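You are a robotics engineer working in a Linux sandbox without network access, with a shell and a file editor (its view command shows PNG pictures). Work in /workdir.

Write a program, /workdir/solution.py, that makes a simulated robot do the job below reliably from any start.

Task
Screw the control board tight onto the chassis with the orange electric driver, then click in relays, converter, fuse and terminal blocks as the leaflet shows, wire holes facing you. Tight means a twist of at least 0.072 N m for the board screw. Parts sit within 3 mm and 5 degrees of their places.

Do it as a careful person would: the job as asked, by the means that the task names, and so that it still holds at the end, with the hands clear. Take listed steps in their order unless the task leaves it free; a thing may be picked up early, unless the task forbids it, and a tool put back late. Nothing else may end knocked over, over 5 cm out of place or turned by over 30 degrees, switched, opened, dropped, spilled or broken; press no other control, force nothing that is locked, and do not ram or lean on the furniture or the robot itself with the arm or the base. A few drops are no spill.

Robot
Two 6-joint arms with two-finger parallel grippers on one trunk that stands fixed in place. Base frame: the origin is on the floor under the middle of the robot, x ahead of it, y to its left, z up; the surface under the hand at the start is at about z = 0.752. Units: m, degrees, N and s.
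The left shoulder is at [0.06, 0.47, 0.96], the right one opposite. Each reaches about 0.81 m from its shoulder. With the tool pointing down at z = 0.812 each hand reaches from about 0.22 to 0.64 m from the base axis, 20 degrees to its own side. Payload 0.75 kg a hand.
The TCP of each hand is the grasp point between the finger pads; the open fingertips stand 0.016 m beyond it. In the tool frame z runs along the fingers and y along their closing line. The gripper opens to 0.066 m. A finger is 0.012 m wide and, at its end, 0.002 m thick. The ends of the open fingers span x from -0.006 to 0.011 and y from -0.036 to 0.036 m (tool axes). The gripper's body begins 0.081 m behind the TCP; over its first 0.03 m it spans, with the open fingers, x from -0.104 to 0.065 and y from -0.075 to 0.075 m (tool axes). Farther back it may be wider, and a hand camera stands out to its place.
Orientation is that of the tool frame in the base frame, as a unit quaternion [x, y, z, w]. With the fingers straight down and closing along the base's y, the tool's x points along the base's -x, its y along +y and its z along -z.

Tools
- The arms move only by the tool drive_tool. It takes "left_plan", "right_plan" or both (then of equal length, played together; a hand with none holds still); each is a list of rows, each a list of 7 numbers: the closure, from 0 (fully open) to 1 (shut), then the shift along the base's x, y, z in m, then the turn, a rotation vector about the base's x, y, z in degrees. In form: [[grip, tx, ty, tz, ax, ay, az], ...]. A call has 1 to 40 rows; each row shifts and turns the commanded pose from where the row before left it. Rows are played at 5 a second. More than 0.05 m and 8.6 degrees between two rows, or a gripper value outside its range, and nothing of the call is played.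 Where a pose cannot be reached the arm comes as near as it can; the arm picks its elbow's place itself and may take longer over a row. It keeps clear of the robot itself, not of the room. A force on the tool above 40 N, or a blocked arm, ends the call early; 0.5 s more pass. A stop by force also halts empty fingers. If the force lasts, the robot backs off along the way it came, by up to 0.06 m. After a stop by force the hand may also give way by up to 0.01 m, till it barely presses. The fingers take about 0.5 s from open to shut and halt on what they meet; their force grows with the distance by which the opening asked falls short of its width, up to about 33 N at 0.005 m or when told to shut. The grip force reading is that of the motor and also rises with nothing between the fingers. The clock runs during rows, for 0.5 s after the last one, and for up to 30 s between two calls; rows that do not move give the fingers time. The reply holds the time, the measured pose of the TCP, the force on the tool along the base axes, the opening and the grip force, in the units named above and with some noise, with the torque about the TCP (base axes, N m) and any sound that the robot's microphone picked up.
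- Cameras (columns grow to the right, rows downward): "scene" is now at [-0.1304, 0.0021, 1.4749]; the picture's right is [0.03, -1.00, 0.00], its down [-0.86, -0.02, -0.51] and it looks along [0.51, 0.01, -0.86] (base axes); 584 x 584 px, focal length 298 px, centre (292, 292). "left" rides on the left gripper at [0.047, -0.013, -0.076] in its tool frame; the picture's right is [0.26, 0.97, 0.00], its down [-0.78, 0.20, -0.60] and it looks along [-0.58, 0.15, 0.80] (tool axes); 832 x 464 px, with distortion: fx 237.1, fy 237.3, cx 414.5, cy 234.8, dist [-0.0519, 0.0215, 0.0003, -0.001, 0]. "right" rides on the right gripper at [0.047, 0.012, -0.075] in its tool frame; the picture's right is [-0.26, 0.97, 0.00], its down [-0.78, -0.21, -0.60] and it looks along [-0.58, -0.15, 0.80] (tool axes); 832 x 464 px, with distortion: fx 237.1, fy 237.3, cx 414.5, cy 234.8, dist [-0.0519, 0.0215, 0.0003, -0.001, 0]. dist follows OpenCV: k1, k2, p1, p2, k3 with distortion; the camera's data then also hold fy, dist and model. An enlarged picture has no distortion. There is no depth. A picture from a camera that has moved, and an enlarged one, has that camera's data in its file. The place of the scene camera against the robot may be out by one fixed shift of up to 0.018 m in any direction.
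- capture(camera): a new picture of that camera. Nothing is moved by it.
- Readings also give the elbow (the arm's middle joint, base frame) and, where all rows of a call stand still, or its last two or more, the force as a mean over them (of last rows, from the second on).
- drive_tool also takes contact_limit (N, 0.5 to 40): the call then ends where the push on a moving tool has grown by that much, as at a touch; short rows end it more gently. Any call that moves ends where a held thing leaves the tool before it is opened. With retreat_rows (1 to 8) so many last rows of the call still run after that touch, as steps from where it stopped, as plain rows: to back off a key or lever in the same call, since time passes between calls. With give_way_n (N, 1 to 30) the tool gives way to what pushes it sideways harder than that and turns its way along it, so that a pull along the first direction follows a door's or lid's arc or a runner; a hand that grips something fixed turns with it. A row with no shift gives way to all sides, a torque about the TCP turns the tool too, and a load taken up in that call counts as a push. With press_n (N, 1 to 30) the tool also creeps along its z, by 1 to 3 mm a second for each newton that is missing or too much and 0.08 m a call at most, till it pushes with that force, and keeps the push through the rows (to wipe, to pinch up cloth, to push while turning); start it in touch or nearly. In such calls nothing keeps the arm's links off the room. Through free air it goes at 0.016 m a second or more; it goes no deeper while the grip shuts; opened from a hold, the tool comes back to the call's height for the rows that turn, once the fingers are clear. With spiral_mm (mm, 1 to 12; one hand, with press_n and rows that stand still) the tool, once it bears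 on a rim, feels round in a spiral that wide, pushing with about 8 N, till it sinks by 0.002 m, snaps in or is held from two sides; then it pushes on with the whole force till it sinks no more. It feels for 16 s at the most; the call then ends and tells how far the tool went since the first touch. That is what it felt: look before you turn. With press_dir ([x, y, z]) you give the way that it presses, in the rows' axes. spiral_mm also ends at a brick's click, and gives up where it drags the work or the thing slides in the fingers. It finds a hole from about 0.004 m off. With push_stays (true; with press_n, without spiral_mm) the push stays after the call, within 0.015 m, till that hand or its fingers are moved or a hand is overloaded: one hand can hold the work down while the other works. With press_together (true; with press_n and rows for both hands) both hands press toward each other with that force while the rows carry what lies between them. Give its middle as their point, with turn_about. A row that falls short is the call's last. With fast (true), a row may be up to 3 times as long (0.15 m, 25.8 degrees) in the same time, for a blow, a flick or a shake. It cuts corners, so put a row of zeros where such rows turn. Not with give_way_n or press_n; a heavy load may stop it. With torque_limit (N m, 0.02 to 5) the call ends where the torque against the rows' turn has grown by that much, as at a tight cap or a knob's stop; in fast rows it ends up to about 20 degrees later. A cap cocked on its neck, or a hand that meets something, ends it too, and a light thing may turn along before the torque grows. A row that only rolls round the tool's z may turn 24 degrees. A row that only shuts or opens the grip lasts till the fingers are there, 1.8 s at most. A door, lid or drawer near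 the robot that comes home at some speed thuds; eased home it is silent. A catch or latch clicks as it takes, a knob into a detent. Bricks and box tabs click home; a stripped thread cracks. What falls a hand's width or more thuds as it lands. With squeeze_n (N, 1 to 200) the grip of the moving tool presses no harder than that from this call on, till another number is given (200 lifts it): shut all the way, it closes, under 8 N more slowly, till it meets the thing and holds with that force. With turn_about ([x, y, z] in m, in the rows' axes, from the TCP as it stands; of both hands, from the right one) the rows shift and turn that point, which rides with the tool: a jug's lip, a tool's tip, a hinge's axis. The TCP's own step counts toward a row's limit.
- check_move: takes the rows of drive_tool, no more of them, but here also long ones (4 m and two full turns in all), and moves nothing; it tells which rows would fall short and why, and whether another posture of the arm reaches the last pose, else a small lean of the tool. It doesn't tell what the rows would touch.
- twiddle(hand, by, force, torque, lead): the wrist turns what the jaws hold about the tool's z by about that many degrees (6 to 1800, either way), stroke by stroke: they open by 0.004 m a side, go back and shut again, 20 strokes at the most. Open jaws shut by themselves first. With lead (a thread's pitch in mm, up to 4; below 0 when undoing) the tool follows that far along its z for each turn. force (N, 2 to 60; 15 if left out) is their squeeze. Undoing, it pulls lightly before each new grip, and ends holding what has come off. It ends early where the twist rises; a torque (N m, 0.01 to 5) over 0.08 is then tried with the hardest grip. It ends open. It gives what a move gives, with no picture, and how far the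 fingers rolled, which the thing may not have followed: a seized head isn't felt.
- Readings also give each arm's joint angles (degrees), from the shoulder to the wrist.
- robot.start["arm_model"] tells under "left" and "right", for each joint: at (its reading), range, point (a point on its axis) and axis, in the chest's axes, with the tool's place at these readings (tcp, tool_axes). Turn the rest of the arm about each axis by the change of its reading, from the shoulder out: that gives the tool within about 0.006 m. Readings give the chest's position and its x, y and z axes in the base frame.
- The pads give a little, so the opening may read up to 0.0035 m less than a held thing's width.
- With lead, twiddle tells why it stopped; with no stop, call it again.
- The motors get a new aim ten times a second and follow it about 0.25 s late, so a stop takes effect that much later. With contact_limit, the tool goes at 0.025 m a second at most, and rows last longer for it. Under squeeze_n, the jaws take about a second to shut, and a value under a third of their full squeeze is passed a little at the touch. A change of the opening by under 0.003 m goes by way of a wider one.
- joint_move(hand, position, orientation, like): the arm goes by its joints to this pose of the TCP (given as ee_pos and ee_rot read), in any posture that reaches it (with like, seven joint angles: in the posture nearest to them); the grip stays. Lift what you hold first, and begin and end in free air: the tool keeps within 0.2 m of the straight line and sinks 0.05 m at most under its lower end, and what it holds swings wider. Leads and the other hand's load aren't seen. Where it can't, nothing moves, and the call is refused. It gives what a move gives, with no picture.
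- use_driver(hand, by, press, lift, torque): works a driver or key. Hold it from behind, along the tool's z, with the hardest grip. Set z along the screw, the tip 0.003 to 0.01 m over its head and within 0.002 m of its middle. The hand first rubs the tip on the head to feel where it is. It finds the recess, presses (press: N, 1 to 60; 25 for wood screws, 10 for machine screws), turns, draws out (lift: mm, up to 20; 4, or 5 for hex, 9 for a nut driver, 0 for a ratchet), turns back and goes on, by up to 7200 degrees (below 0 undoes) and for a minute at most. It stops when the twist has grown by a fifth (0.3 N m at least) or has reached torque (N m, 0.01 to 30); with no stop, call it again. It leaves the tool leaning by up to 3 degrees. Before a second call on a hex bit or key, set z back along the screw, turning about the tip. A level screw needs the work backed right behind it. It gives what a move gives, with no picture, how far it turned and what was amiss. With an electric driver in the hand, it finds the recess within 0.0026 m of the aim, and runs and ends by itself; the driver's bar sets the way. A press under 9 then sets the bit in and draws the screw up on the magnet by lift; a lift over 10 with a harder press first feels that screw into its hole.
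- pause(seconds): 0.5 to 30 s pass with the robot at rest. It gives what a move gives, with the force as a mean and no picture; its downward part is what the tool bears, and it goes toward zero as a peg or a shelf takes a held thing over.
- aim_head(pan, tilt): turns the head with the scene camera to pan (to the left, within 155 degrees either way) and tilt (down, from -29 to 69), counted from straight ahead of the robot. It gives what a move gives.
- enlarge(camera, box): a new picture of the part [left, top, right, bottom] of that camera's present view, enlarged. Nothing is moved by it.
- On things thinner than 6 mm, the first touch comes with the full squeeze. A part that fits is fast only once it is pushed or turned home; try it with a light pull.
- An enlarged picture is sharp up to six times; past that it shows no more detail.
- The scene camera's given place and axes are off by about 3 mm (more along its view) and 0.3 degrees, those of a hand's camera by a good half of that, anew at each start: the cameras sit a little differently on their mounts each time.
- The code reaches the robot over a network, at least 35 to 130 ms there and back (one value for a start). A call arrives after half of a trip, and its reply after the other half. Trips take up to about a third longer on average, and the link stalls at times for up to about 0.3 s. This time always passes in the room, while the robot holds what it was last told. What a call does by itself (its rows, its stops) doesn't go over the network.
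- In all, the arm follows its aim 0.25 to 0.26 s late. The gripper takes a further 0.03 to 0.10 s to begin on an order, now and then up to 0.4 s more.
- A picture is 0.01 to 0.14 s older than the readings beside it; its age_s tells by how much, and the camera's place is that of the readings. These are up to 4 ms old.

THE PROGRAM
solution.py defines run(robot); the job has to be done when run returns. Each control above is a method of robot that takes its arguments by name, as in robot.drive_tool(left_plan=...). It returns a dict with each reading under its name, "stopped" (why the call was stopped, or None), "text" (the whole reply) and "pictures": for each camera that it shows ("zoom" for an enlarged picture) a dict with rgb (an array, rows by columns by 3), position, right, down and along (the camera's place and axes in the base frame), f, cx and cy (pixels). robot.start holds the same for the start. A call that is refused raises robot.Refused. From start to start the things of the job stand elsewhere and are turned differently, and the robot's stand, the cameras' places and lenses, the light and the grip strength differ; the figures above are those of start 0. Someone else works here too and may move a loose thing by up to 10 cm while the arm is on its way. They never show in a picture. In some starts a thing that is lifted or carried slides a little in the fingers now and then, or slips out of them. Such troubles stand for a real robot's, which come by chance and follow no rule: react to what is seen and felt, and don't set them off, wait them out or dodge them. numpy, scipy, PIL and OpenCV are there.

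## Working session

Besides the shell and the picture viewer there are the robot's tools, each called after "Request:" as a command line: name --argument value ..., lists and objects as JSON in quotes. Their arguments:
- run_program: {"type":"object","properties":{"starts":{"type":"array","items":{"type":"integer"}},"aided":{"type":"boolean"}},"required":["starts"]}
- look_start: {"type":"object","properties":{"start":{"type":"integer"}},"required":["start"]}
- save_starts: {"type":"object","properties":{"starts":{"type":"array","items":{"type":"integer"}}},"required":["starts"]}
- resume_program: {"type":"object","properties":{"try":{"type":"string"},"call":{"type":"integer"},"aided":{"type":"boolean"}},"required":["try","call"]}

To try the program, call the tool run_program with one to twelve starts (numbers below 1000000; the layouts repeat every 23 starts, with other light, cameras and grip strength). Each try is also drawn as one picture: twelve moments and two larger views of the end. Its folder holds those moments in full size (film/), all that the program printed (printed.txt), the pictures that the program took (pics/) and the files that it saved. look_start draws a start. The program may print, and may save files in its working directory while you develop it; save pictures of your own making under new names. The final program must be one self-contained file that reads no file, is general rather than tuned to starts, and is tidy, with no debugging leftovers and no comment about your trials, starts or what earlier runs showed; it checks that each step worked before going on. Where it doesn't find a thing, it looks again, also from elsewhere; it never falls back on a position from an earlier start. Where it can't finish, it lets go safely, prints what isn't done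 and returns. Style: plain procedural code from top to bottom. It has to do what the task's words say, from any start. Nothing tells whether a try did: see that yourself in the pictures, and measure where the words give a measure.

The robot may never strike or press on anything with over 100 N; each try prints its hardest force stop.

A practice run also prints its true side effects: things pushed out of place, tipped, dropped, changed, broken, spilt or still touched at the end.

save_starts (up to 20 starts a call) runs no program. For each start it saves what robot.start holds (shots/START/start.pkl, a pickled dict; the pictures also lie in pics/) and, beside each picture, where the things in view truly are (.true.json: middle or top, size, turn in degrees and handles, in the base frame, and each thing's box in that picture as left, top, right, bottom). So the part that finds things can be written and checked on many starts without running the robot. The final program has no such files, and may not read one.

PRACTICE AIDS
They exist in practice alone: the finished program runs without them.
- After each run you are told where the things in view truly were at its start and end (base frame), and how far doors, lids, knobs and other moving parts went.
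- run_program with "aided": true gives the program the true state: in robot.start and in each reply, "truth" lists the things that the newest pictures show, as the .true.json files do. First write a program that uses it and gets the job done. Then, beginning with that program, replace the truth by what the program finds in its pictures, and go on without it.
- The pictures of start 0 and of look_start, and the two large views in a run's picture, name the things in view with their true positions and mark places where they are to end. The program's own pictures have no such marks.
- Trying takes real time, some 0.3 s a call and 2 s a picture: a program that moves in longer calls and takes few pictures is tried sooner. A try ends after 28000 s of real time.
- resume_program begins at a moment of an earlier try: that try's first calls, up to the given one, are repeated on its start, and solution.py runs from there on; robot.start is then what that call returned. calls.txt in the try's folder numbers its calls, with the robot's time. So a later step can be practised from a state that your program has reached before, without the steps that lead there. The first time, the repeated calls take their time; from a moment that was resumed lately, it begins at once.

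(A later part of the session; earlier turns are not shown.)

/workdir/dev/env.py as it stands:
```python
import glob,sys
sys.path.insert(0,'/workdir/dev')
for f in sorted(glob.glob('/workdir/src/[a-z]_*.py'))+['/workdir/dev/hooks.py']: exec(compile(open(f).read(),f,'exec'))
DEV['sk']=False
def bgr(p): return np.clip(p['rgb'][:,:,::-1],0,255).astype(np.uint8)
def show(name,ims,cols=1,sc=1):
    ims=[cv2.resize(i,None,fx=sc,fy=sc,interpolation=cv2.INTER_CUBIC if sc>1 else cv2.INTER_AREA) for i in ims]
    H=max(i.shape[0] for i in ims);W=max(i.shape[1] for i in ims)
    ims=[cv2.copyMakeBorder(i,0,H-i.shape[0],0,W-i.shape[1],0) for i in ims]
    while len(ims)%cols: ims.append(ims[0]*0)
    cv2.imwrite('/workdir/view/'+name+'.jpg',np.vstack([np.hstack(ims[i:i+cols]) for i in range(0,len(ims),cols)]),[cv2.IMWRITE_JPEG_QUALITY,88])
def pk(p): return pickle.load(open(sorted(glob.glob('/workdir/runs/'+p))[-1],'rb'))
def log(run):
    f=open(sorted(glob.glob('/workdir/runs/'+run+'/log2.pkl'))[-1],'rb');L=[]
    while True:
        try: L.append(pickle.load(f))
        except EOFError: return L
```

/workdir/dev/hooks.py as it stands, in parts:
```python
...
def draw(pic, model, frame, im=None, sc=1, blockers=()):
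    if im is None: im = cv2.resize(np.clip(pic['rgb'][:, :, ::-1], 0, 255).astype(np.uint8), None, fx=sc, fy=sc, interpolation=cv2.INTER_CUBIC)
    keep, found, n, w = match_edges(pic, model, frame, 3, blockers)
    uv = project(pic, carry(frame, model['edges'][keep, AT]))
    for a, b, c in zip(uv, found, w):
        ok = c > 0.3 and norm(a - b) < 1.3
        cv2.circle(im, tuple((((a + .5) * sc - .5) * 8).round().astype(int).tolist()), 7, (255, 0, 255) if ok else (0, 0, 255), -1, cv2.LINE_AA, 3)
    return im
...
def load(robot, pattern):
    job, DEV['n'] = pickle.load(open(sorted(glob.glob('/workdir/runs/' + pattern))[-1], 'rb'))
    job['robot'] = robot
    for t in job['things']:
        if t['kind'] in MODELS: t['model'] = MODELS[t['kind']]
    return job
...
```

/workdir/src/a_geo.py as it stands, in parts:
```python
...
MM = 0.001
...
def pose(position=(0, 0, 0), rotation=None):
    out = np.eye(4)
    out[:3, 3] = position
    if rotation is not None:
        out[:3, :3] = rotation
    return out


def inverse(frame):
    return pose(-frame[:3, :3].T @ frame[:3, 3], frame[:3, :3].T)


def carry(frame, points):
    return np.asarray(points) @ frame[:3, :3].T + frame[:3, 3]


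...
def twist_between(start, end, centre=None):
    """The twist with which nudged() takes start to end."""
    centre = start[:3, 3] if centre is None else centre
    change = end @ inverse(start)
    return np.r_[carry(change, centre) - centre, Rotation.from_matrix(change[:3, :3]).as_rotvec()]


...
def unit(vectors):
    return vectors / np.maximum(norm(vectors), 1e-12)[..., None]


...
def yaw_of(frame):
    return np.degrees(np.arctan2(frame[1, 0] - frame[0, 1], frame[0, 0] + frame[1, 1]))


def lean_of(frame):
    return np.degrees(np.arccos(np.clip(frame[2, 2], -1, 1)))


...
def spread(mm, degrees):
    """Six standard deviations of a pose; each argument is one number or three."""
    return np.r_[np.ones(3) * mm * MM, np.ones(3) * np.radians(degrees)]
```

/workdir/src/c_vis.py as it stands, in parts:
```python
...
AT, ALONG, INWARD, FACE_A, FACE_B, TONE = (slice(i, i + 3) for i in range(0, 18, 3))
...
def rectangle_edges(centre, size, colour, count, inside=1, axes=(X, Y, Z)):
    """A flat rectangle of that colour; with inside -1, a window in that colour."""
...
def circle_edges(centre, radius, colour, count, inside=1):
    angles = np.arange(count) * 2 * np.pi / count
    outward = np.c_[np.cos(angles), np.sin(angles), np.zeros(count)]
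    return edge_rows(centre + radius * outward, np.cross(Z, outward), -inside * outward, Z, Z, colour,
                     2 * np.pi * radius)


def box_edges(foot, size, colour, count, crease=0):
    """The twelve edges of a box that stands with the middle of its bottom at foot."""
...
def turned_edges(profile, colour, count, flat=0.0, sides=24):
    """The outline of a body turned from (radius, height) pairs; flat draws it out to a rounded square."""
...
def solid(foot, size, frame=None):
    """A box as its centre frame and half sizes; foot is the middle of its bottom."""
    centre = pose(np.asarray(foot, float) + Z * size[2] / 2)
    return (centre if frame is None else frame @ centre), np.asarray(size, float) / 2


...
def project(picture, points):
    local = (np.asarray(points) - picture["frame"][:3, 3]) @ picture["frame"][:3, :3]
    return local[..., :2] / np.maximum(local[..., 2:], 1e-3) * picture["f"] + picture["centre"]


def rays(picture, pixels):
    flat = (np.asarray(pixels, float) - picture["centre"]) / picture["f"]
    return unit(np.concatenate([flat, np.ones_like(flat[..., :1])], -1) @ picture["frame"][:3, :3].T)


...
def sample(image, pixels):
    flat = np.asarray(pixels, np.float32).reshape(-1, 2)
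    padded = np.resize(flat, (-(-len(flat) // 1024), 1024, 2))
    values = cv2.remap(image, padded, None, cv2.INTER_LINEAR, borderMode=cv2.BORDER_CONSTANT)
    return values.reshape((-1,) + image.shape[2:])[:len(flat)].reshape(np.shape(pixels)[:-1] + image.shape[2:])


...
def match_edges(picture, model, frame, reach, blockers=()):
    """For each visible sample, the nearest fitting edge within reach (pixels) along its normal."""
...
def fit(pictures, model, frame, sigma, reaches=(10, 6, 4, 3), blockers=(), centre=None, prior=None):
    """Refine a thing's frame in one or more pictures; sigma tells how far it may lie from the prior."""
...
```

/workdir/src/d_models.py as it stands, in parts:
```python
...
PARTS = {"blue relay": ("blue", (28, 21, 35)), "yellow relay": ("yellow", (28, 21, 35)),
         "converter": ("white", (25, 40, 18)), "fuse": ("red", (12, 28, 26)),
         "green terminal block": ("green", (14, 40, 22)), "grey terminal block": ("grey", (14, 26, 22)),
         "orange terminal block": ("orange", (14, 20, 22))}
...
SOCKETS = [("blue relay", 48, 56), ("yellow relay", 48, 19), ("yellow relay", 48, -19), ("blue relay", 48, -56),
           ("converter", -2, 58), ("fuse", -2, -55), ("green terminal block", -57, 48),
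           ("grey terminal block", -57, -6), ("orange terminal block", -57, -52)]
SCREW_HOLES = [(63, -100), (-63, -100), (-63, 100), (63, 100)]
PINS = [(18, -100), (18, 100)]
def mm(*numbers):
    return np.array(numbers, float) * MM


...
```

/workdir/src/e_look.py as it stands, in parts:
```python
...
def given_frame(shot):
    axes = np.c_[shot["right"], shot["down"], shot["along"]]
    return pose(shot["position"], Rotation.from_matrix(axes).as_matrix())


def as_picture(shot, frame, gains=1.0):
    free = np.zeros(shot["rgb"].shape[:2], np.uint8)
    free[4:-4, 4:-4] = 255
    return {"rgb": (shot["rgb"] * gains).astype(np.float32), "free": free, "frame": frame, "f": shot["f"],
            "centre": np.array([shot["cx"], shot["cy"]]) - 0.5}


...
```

View /workdir/view/a.jpg

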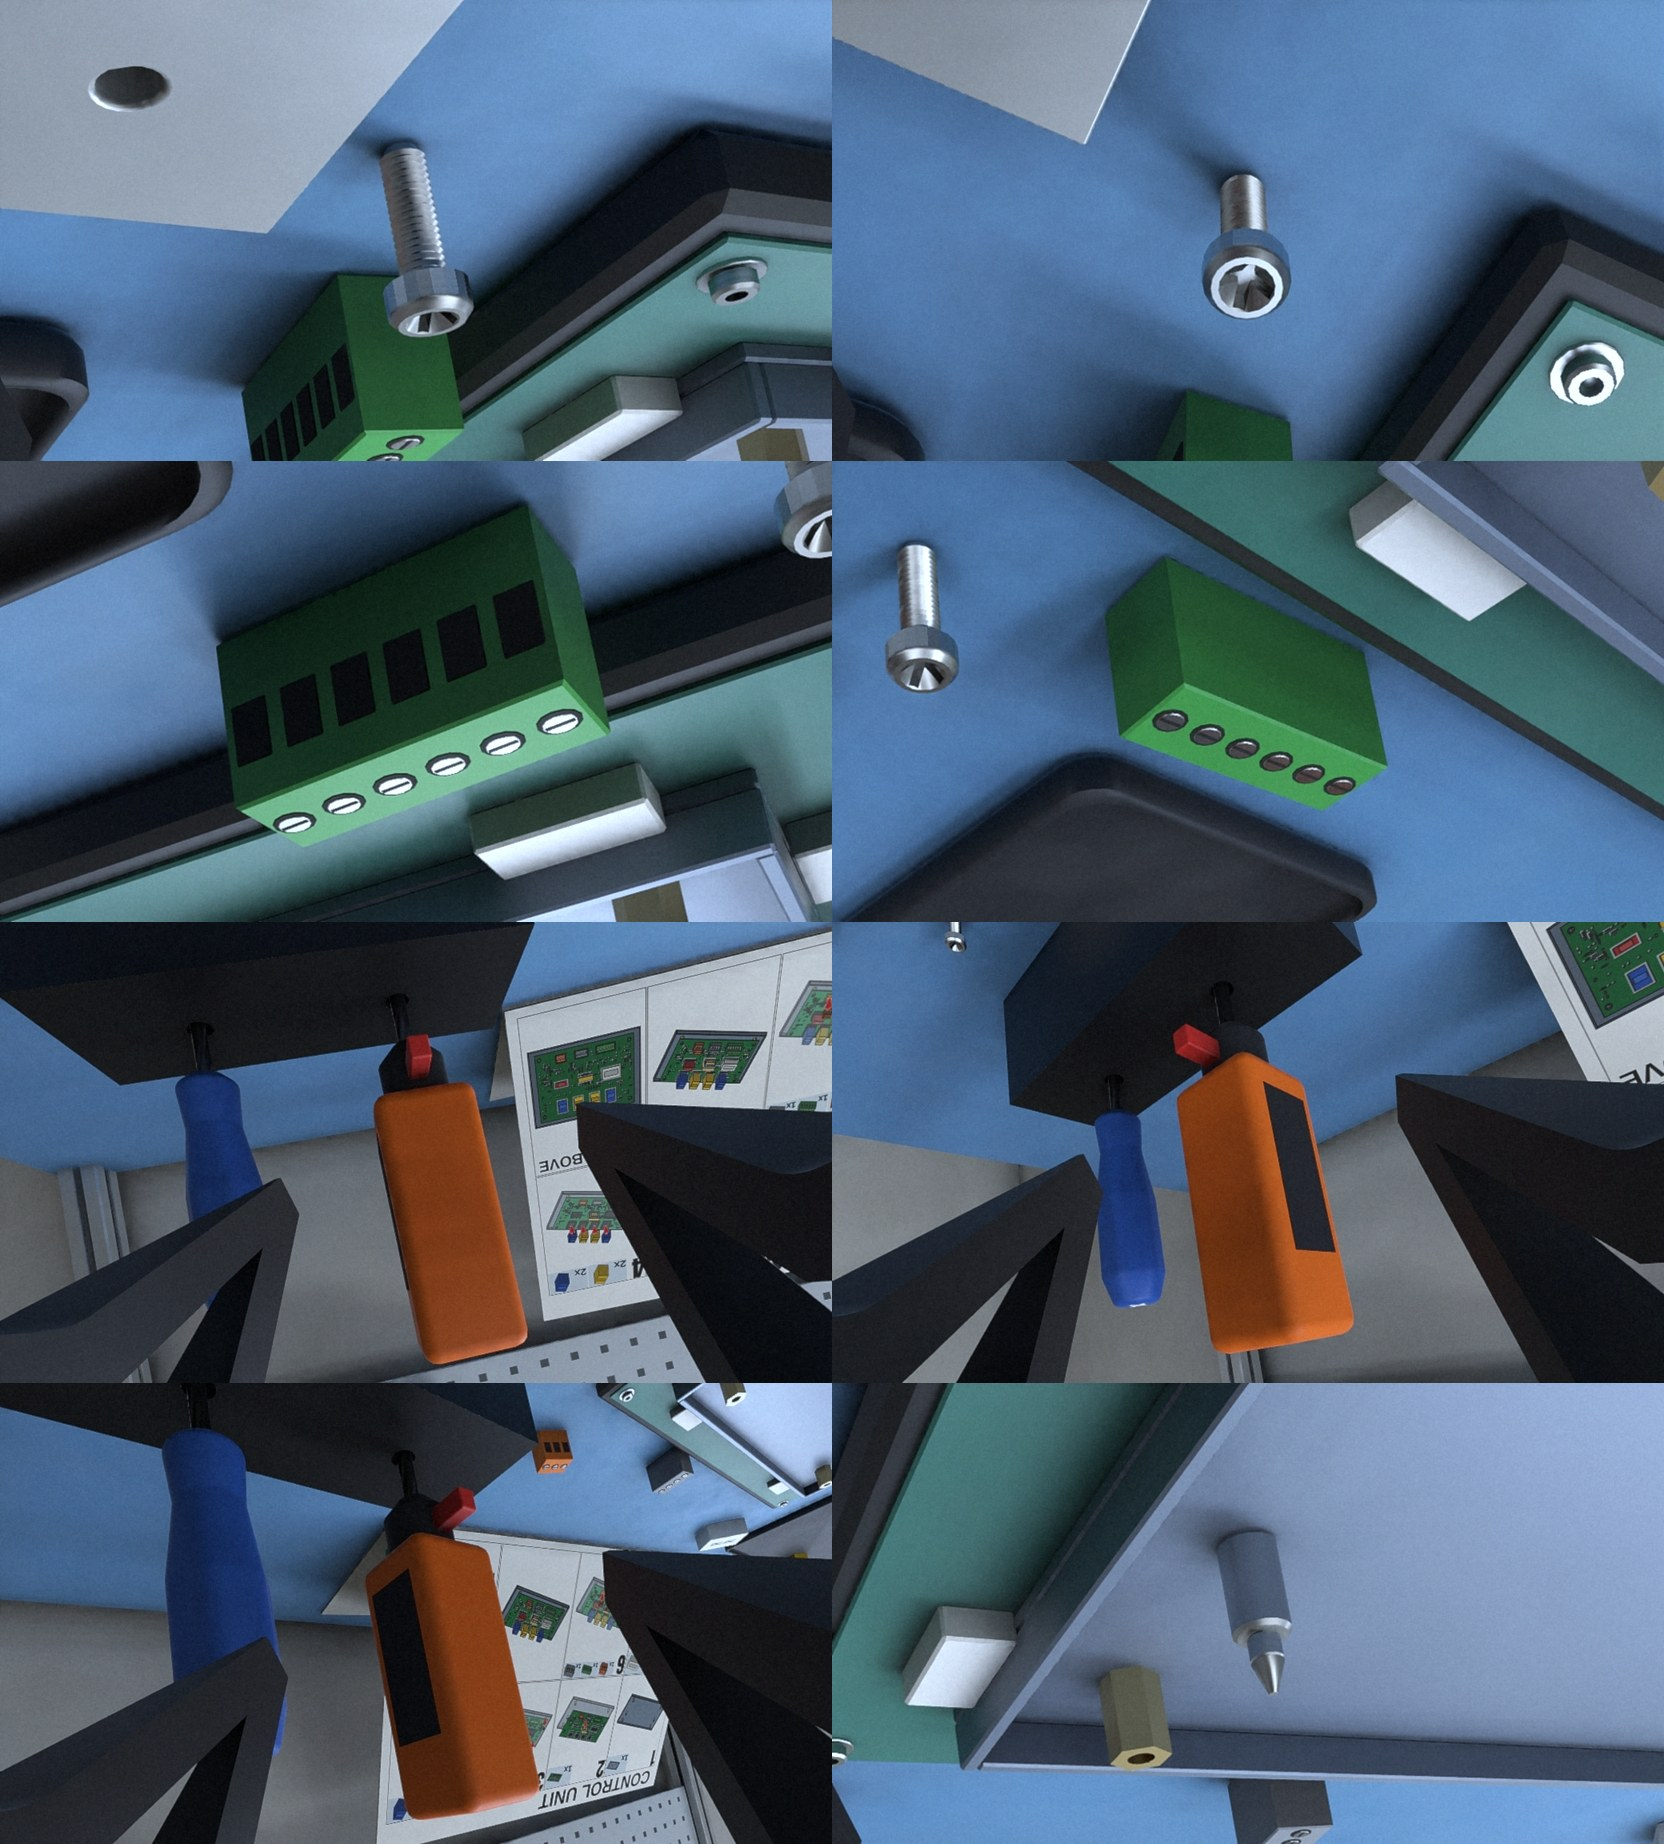

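View /workdir/view/b.jpg

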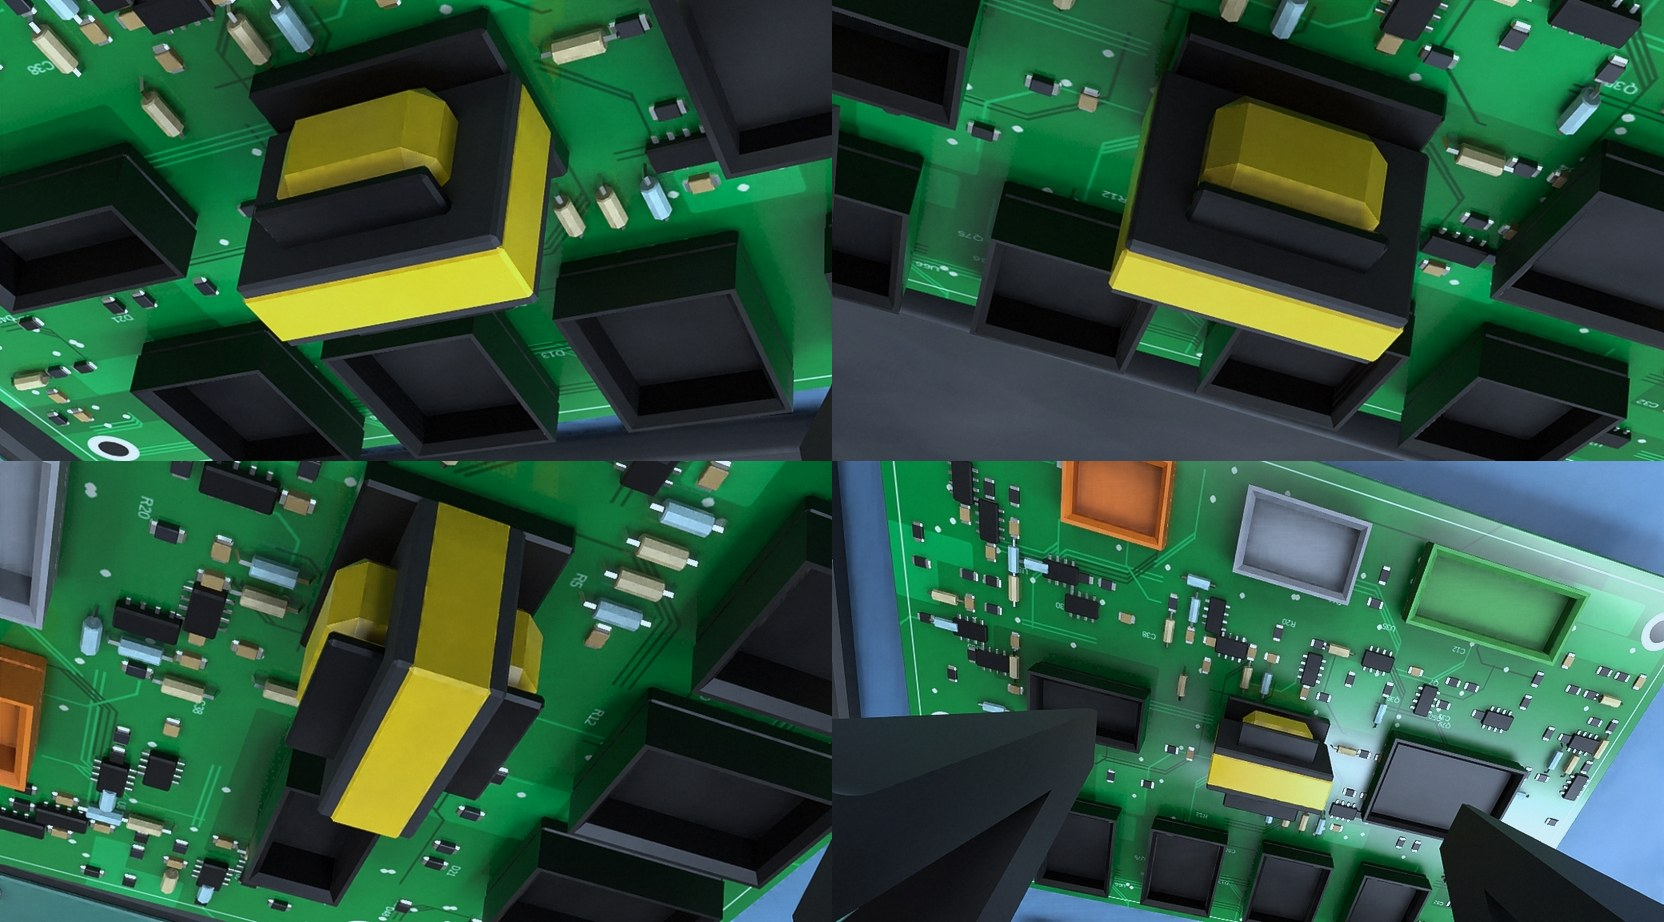

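```bash
cd /workdir && cat >> dev/env.py <<'E'
def adjust(make,P,pics,frame,sig=spread(0.3,0.05),reaches=(10,8,6,5,4,3,3),free=None,prior=0.05,blockers=()):
    """fit the numbers P of a model make(**P); each picture may shift by sig"""
    ks=free or list(P);P=dict(P);F0=frame if isinstance(frame,list) else [frame]*len(pics);T=list(F0)
    for reach in reaches:
        M=make(**P);D=[]
        for k in ks:
            e=make(**dict(P,**{k:P[k]+1e-4}))['edges'];D.append((e[:,AT]-M['edges'][:,AT])/1e-4 if len(e)==len(M['edges']) else 0*M['edges'][:,AT])
        D=np.stack(D,-1);H=np.eye(len(ks))*prior;g=np.zeros(len(ks));sh=[]
        for i,pic in enumerate(pics):
            r=fit([pic],M,T[i],sig,(reach,),blockers,prior=F0[i]);T[i]=F=r['frame'];sh.append(r['share'])
            keep,found,n,w=match_edges(pic,M,F,reach,blockers)
            if not len(keep): continue
            pts=carry(F,M['edges'][keep,AT]);loc=carry(inverse(pic['frame']),pts)
            pull=(np.c_[n,-(n*loc[:,:2]).sum(1)/loc[:,2]]*pic['f']/loc[:,2:])@pic['frame'][:3,:3].T
            A=np.c_[pull,np.cross(pts-F0[i][:3,3],pull)];B=np.einsum('ni,nik->nk',pull@F[:3,:3],D[keep]);m=((found-project(pic,pts))*n).sum(1)
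            w=w/(1+(m/(reach/2.5))**2)**2
            U=np.linalg.inv(A.T@(A*w[:,None])+np.diag(sig**-2.));W=B.T@(A*w[:,None])
            H+=B.T@(B*w[:,None])-W@U@W.T;g+=B.T@(w*m)-W@U@(A.T@(w*m)-twist_between(F0[i],F)/sig**2)
        for k,d in zip(ks,np.linalg.solve(H,g)): P[k]+=d
    print({k:round(P[k],2) for k in ks},np.array(sh))
    return P,T
def cast(pic,uv,point,normal):
    e=pic['frame'][:3,3];w=rays(pic,uv);return e+w*(((point-e)@normal)/(w@normal))[...,None]
E
python3 - <<'E'
exec(open('/workdir/dev/env.py').read())
C=pk('012*/closeups.pkl');B=pk('012*/boardviews.pkl');job=pk('012*/job*end.pkl')[0]
# screw
s=np.array([0.329,-0.235,0.74]);p=C[0];n=unit((p['frame'][:3,3]-s)*[1,1,0]);t=np.cross(Z,n)
for uv in [(381,155),(426,152),(398,268),(445,265),(384,290),(469,283),(386,312),(474,303),(403,322),(463,318)]:
    q=cast(p,np.array(uv),s,n)-s;print(uv,'%.2f %.2f'%(q@t*1000,q[2]*1000))
def drv(h,r,z0,z1,nr,nz,sr):
    prof=[(0.01,z0),(r*.5,z0+r*.134),(r*.866,z0+r*.5),(r,z0+r),(r,z1-r),(r*.866,z1-r*.5),(r*.5,z1-r*.134),(0.01,z1)]
    E=[turned_edges([(0,z0)]+prof+[(0,z1)],'orange',30,(h-r)*MM)]
    return {'edges':np.vstack(E),'solids':[]}
d=pose([0.574,-0.338,0.746]);pics=[C[4],C[5],C[6],C[8]]
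P=dict(h=20,r=6,z0=110,z1=220,nr=12,nz=94,sr=2.5)
for it in range(2):
    r=fit(pics,drv(**P),d,spread((2,2,0.01),1),(12,8,6,4,3));d=r['frame'];print(d[:3,3]*1000,lean_of(d),yaw_of(d))
    P,T=adjust(drv,P,pics,d,free=['h','r','z0','z1'])
ims=[draw(p,drv(**P),t) for p,t in zip(pics,T)]
def hol(x,y,sx,sy,sz): return {'edges':box_edges(mm(x,y,0),mm(sx,sy,sz),'black',20),'solids':[]}
h=pose([0.574,-0.338,0.74]);P2,T2=adjust(hol,dict(x=0,y=-43,sx=60,sy=172,sz=76),pics,h,reaches=(25,20,14,10,6,4,3))
ims=[draw(p,hol(**P2),t,im) for p,t,im in zip(pics,T2,ims)]
p=C[4];s=T[0][:3,3];n=unit((p['frame'][:3,3]-s)*[1,1,0]);t=np.cross(Z,n)
for uv in [(386,76),(410,76),(393,95),(408,95),(380,140),(442,135),(383,165),(447,160),(395,120),(407,120),(430,150)]:
    q=cast(p,np.array(uv),s,n)-s;print(uv,'%.2f %.2f'%(q@t*1000,q[2]*1000))
p=C[7];s=np.array([0.448,-0.15,0.752]);n=unit((p['frame'][:3,3]-s)*[1,1,0]);t=np.cross(Z,n)
for uv in [(400,250),(459,245),(419,277),(453,274),(441,310)]:
    q=cast(p,np.array(uv),s,n)-s;print(uv,'%.2f %.2f'%(q@t*1000,q[2]*1000))
show('a',[ims[0],ims[3]],2)
E
```

```text
(381, 155) 2.73 0.05
(426, 152) -2.10 0.73
(398, 268) 3.11 13.34
(445, 265) -1.84 14.02
(384, 290) 4.98 15.49
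(469, 283) -3.96 16.54
(386, 312) 5.18 17.97
(474, 303) -4.08 18.85
(403, 322) 3.61 19.44
(463, 318) -2.65 20.26
[ 575.63 -338.24  746.  ] 0.2770082799295165 0.5844936136692989
{'h': np.float64(21.21), 'r': np.float64(6.58), 'z0': np.float64(111.2), 'z1': np.float64(220.42)} [0.98 0.98 0.95 0.89]
[ 575.84 -337.48  746.  ] 0.3758033043894356 0.021619884517841605
{'h': np.float64(20.98), 'r': np.float64(6.04), 'z0': np.float64(111.98), 'z1': np.float64(220.45)} [0.99 1.   0.99 0.98]
{'x': np.float64(1.27), 'y': np.float64(-42.66), 'sx': np.float64(69.92), 'sy': np.float64(190.34), 'sz': np.float64(70.12)} [0.95 0.79 0.71 0.74]
(386, 76) 4.81 61.33
(410, 76) -5.65 63.84
(393, 95) 3.47 70.60
(408, 95) -3.06 72.15
(380, 140) 13.17 89.37
(442, 135) -14.10 93.36
(383, 165) 14.08 100.75
(447, 160) -13.97 104.85
(395, 120) 4.85 81.98
(407, 120) -0.36 83.20
(430, 150) -7.58 98.78
(400, 250) 4.27 16.80
(459, 245) -4.32 17.82
(419, 277) 2.26 21.55
(453, 274) -2.67 22.11
(441, 310) -0.00 27.24
```

View /workdir/view/a.jpg

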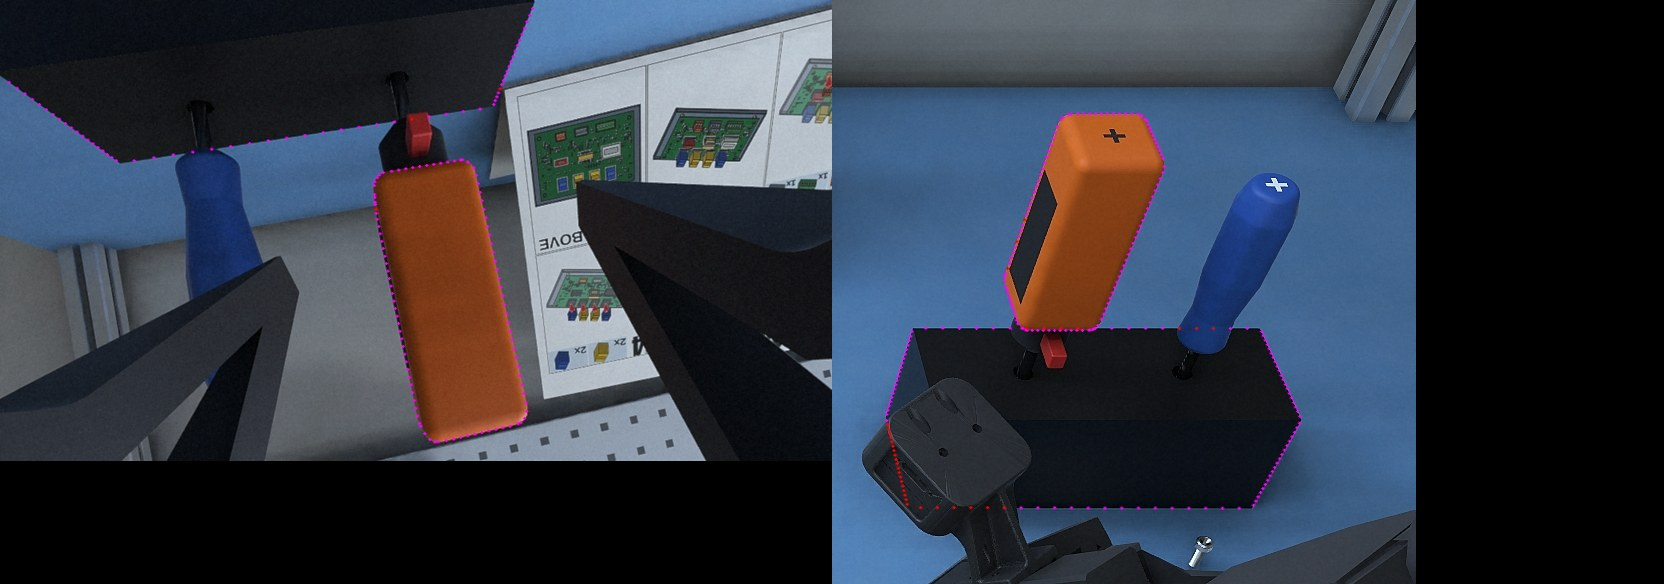

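```bash
cd /workdir && python3 - <<'E'
exec(open('/workdir/dev/env.py').read())
C=pk('012*/closeups.pkl');B=pk('012*/boardviews.pkl');job=pk('012*/job*end.pkl')[0]
import json
b=job['things'][2]['frame']
def fromfile(f,frame,g):
    p=json.load(open(f[:-4]+'.json'));p['rgb']=cv2.imread(f)[:,:,::-1];return as_picture(p,frame,g)
Z_=sorted(glob.glob('runs/012*/pics/*zoom.png'));print(Z_[:4])
sc=[fromfile(f,job['scene']['frame'],job['gains']) for f in Z_[:3]]
def bm(bx,by,ro,ri,m,h,mt,ht,tx,tsx,tsy,th,rx,r1,r2,cx,cy,fx,fy,ex,gy,ey,oy,px):
    E,S=[rectangle_edges(0*Z,mm(bx,by),'board',40)],[]
    for x,y in SCREW_HOLES+[(px,100),(px,-100)]: E+=[circle_edges(mm(x,y,0),ro*MM,'white',24),circle_edges(mm(x,y,0),ri*MM,'white',16,-1)]
    for (k,_,_),(x,y) in zip(SOCKETS,[(rx,r2),(rx,r1),(rx,-r1),(rx,-r2),(cx,cy),(fx,fy),(ex,gy),(ex,ey),(ex,oy)]):
        c,s=PARTS[k];t='term' in k;s=mm(s[0]+(mt if t else m),s[1]+(mt if t else m),ht if t else h)
        E.append(box_edges(mm(x,y,0),s,c if t else 'black',(10,10,3)));S.append(solid(mm(x,y,0),s))
    E.append(rectangle_edges(mm(tx,0,th),mm(tsx,tsy),'yellow',8));S+=[solid(mm(-2,0,0),mm(13,34,27.5)),solid(mm(-2,0,0),mm(26,24,22))]
    return {'edges':np.vstack(E),'solids':S}
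P=dict(bx=150,by=220,ro=4.8,ri=3,m=4,h=10.5,mt=4,ht=9.4,tx=-2,tsx=9.4,tsy=34.6,th=28,rx=48,r1=19,r2=56,cx=-2,cy=58,fx=-2,fy=-55,ex=-57,gy=48,ey=-6,oy=-52,px=18)
pics=B[4:]+[sc[2]]
P,T=adjust(bm,P,pics,b,sig=spread(1,0.3),reaches=(10,8,6,5,4,3,3,3,3))
print({k:round(float(v),2) for k,v in P.items()})
p=pics[0];F=T[0]
def at(p,F,uv,z): return carry(inverse(F),cast(p,np.array(uv,float),carry(F,Z*z*MM),F[:3,2]))*1000
print(at(p,F,[(560,320),(573,328),(737,276),(728,287),(633,430),(640,418),(792,388),(778,380)],P['h']))
p=pics[4];F=T[4];print(at(p,F,[(385,200),(412,208),(490,230),(508,230),(318,350),(420,375)],28))
show('a',[draw(pics[i],bm(**P),T[i]) for i in (1,7)],2)
E
```

```text
['runs/012_start0/pics/008_zoom.png', 'runs/012_start0/pics/009_zoom.png', 'runs/012_start0/pics/010_zoom.png', 'runs/012_start0/pics/011_zoom.png']
{'bx': np.float64(150.15), 'by': np.float64(220.45), 'ro': np.float64(5.13), 'ri': np.float64(3.01), 'm': np.float64(4.66), 'h': np.float64(9.86), 'mt': np.float64(4.71), 'ht': np.float64(8.83), 'tx': np.float64(-1.86), 'tsx': np.float64(9.28), 'tsy': np.float64(34.46), 'th': np.float64(27.63), 'rx': np.float64(48.53), 'r1': np.float64(19.15), 'r2': np.float64(56.38), 'cx': np.float64(-1.77), 'cy': np.float64(58.31), 'fx': np.float64(-1.44), 'fy': np.float64(-55.62), 'ex': np.float64(-57.17), 'gy': np.float64(48.34), 'ey': np.float64(-5.9), 'oy': np.float64(-52.38), 'px': np.float64(17.96)} [0.76 0.89 0.62 0.8  0.8  0.86 0.68 0.75 0.84]
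{'bx': 150.15, 'by': 220.45, 'ro': 5.13, 'ri': 3.01, 'm': 4.66, 'h': 9.86, 'mt': 4.71, 'ht': 8.83, 'tx': -1.86, 'tsx': 9.28, 'tsy': 34.46, 'th': 27.63, 'rx': 48.53, 'r1': 19.15, 'r2': 56.38, 'cx': -1.77, 'cy': 58.31, 'fx': -1.44, 'fy': -55.62, 'ex': -57.17, 'gy': 48.34, 'ey': -5.9, 'oy': -52.38, 'px': 17.96}
[[32.33  7.29  9.86]
 [34.69  8.33  9.86]
 [29.28 33.    9.86]
 [31.29 31.28  9.86]
 [64.13  7.27  9.86]
 [60.82  9.51  9.86]
 [57.93 33.51  9.86]
 [55.28 32.11  9.86]]
[[ -9.33  17.72  28.  ]
 [ -6.3   17.77  28.  ]
 [  2.55  18.09  28.  ]
 [  4.29  18.99  28.  ]
 [ -8.4  -15.16  28.  ]
 [  5.21 -14.35  28.  ]]
```

View /workdir/view/a.jpg

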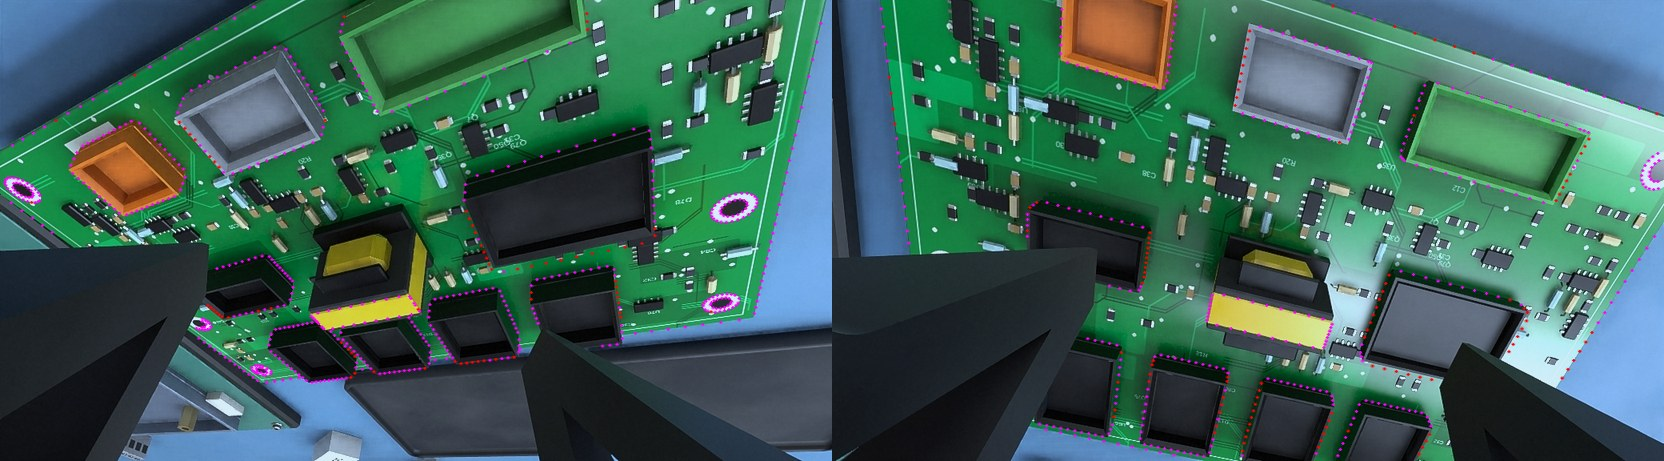

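```bash
cd /workdir && cat >> dev/env.py <<'E'
import json
def fromfile(f,frame,g):
    p=json.load(open(f[:-4]+'.json'));p['rgb']=cv2.imread(f)[:,:,::-1];return as_picture(p,given_frame(p) if frame is None else frame,g)
def rectify(p,F,z,xr,yr,s=8):
    xs=np.arange(xr[1],xr[0],-1/s);ys=np.arange(yr[1],yr[0],-1/s);A,B=np.meshgrid(xs,ys,indexing='ij')
    im=np.clip(255*(np.clip(sample(p['rgb'],project(p,carry(F,np.stack([A,B,A*0+z],-1)*MM))),0,255)/255)**.6,0,255).astype(np.uint8)[:,:,::-1].copy()
    for x in range(int(np.ceil(xr[0]/10))*10,xr[1],10): v=int((xr[1]-x)*s);im[v:v+1,::5]=(255,0,255);cv2.putText(im,str(x),(0,v),0,.4,(0,255,255))
    for y in range(int(np.ceil(yr[0]/10))*10,yr[1],10): u=int((yr[1]-y)*s);im[::5,u:u+1]=(255,0,255);cv2.putText(im,str(y),(u,10),0,.4,(0,255,255))
    return im
E
sed -i 's/print({k:round(P\[k\],2)/print({k:round(float(P[k]),2)/' dev/env.py
python3 - <<'E'
exec(open('/workdir/dev/env.py').read())
B=pk('012*/boardviews.pkl');job=pk('012*/job*end.pkl')[0]
b=job['things'][2]['frame']
sc=[fromfile(f,job['scene']['frame'],job['gains']) for f in sorted(glob.glob('runs/012*/pics/*zoom.png'))[2:3]+['runs/007_start0/pics/008_zoom.png','runs/007_start0/pics/009_zoom.png']]
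def bm(**P):
    E,S=[rectangle_edges(0*Z,mm(P['bx'],P['by']),'board',40)],[]
    for x,y in SCREW_HOLES+PINS: E+=[circle_edges(mm(x,y,0),P['ro']*MM,'white',32),circle_edges(mm(x,y,0),3*MM,'white',24,-1)]
    for i,(k,_,_) in enumerate(SOCKETS):
        c,s=PARTS[k];t='term' in k;s=mm(s[0]+P['mx%d'%i],s[1]+P['my%d'%i],P['h%d'%i]);x,y=P['x%d'%i],P['y%d'%i]
        E.append(box_edges(mm(x,y,0),s,c if t else 'black',(12,12,4)));S.append(solid(mm(x,y,0),s))
    S+=[solid(mm(-2,0,0),mm(13,34,28)),solid(mm(-2,0,0),mm(26,24,22)),solid(mm(-2,0,0),mm(28,34,4))]
    return {'edges':np.vstack(E),'solids':S}
P=dict(bx=150,by=220,ro=5)
for i,(k,x,y) in enumerate(SOCKETS): P.update({'x%d'%i:x,'y%d'%i:y,'mx%d'%i:4.6,'my%d'%i:4.6,'h%d'%i:9.5})
pics=B[4:]+sc
P,T=adjust(bm,P,pics,b,sig=spread(1,0.3),reaches=(14,12,10,8,6,5,4,3,3,3,3))
show('a',[rectify(pics[i],T[i],z,(-72,20),(-20,85),6) for i,z in ((7,9),(1,9),(10,9))],3)
E
```

```text
{'bx': 150.13, 'by': 220.41, 'ro': 5.13, 'x0': 48.66, 'y0': 56.18, 'mx0': 4.78, 'my0': 4.6, 'h0': 9.61, 'x1': 48.54, 'y1': 18.96, 'mx1': 4.5, 'my1': 4.52, 'h1': 9.75, 'x2': 48.55, 'y2': -19.24, 'mx2': 4.64, 'my2': 4.71, 'h2': 9.81, 'x3': 48.59, 'y3': -56.61, 'mx3': 4.68, 'my3': 4.58, 'h3': 9.77, 'x4': -1.69, 'y4': 58.25, 'mx4': 4.76, 'my4': 4.78, 'h4': 7.65, 'x5': -1.78, 'y5': -55.48, 'mx5': 4.58, 'my5': 4.55, 'h5': 10.8, 'x6': -57.19, 'y6': 48.05, 'mx6': 4.67, 'my6': 4.28, 'h6': 8.67, 'x7': -57.16, 'y7': -6.09, 'mx7': 4.7, 'my7': 5.13, 'h7': 8.82, 'x8': -57.15, 'y8': -52.39, 'mx8': 4.6, 'my8': 4.54, 'h8': 8.91} [0.84 0.95 0.61 0.82 0.91 0.91 0.62 0.79 0.88 0.88 0.89]
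```

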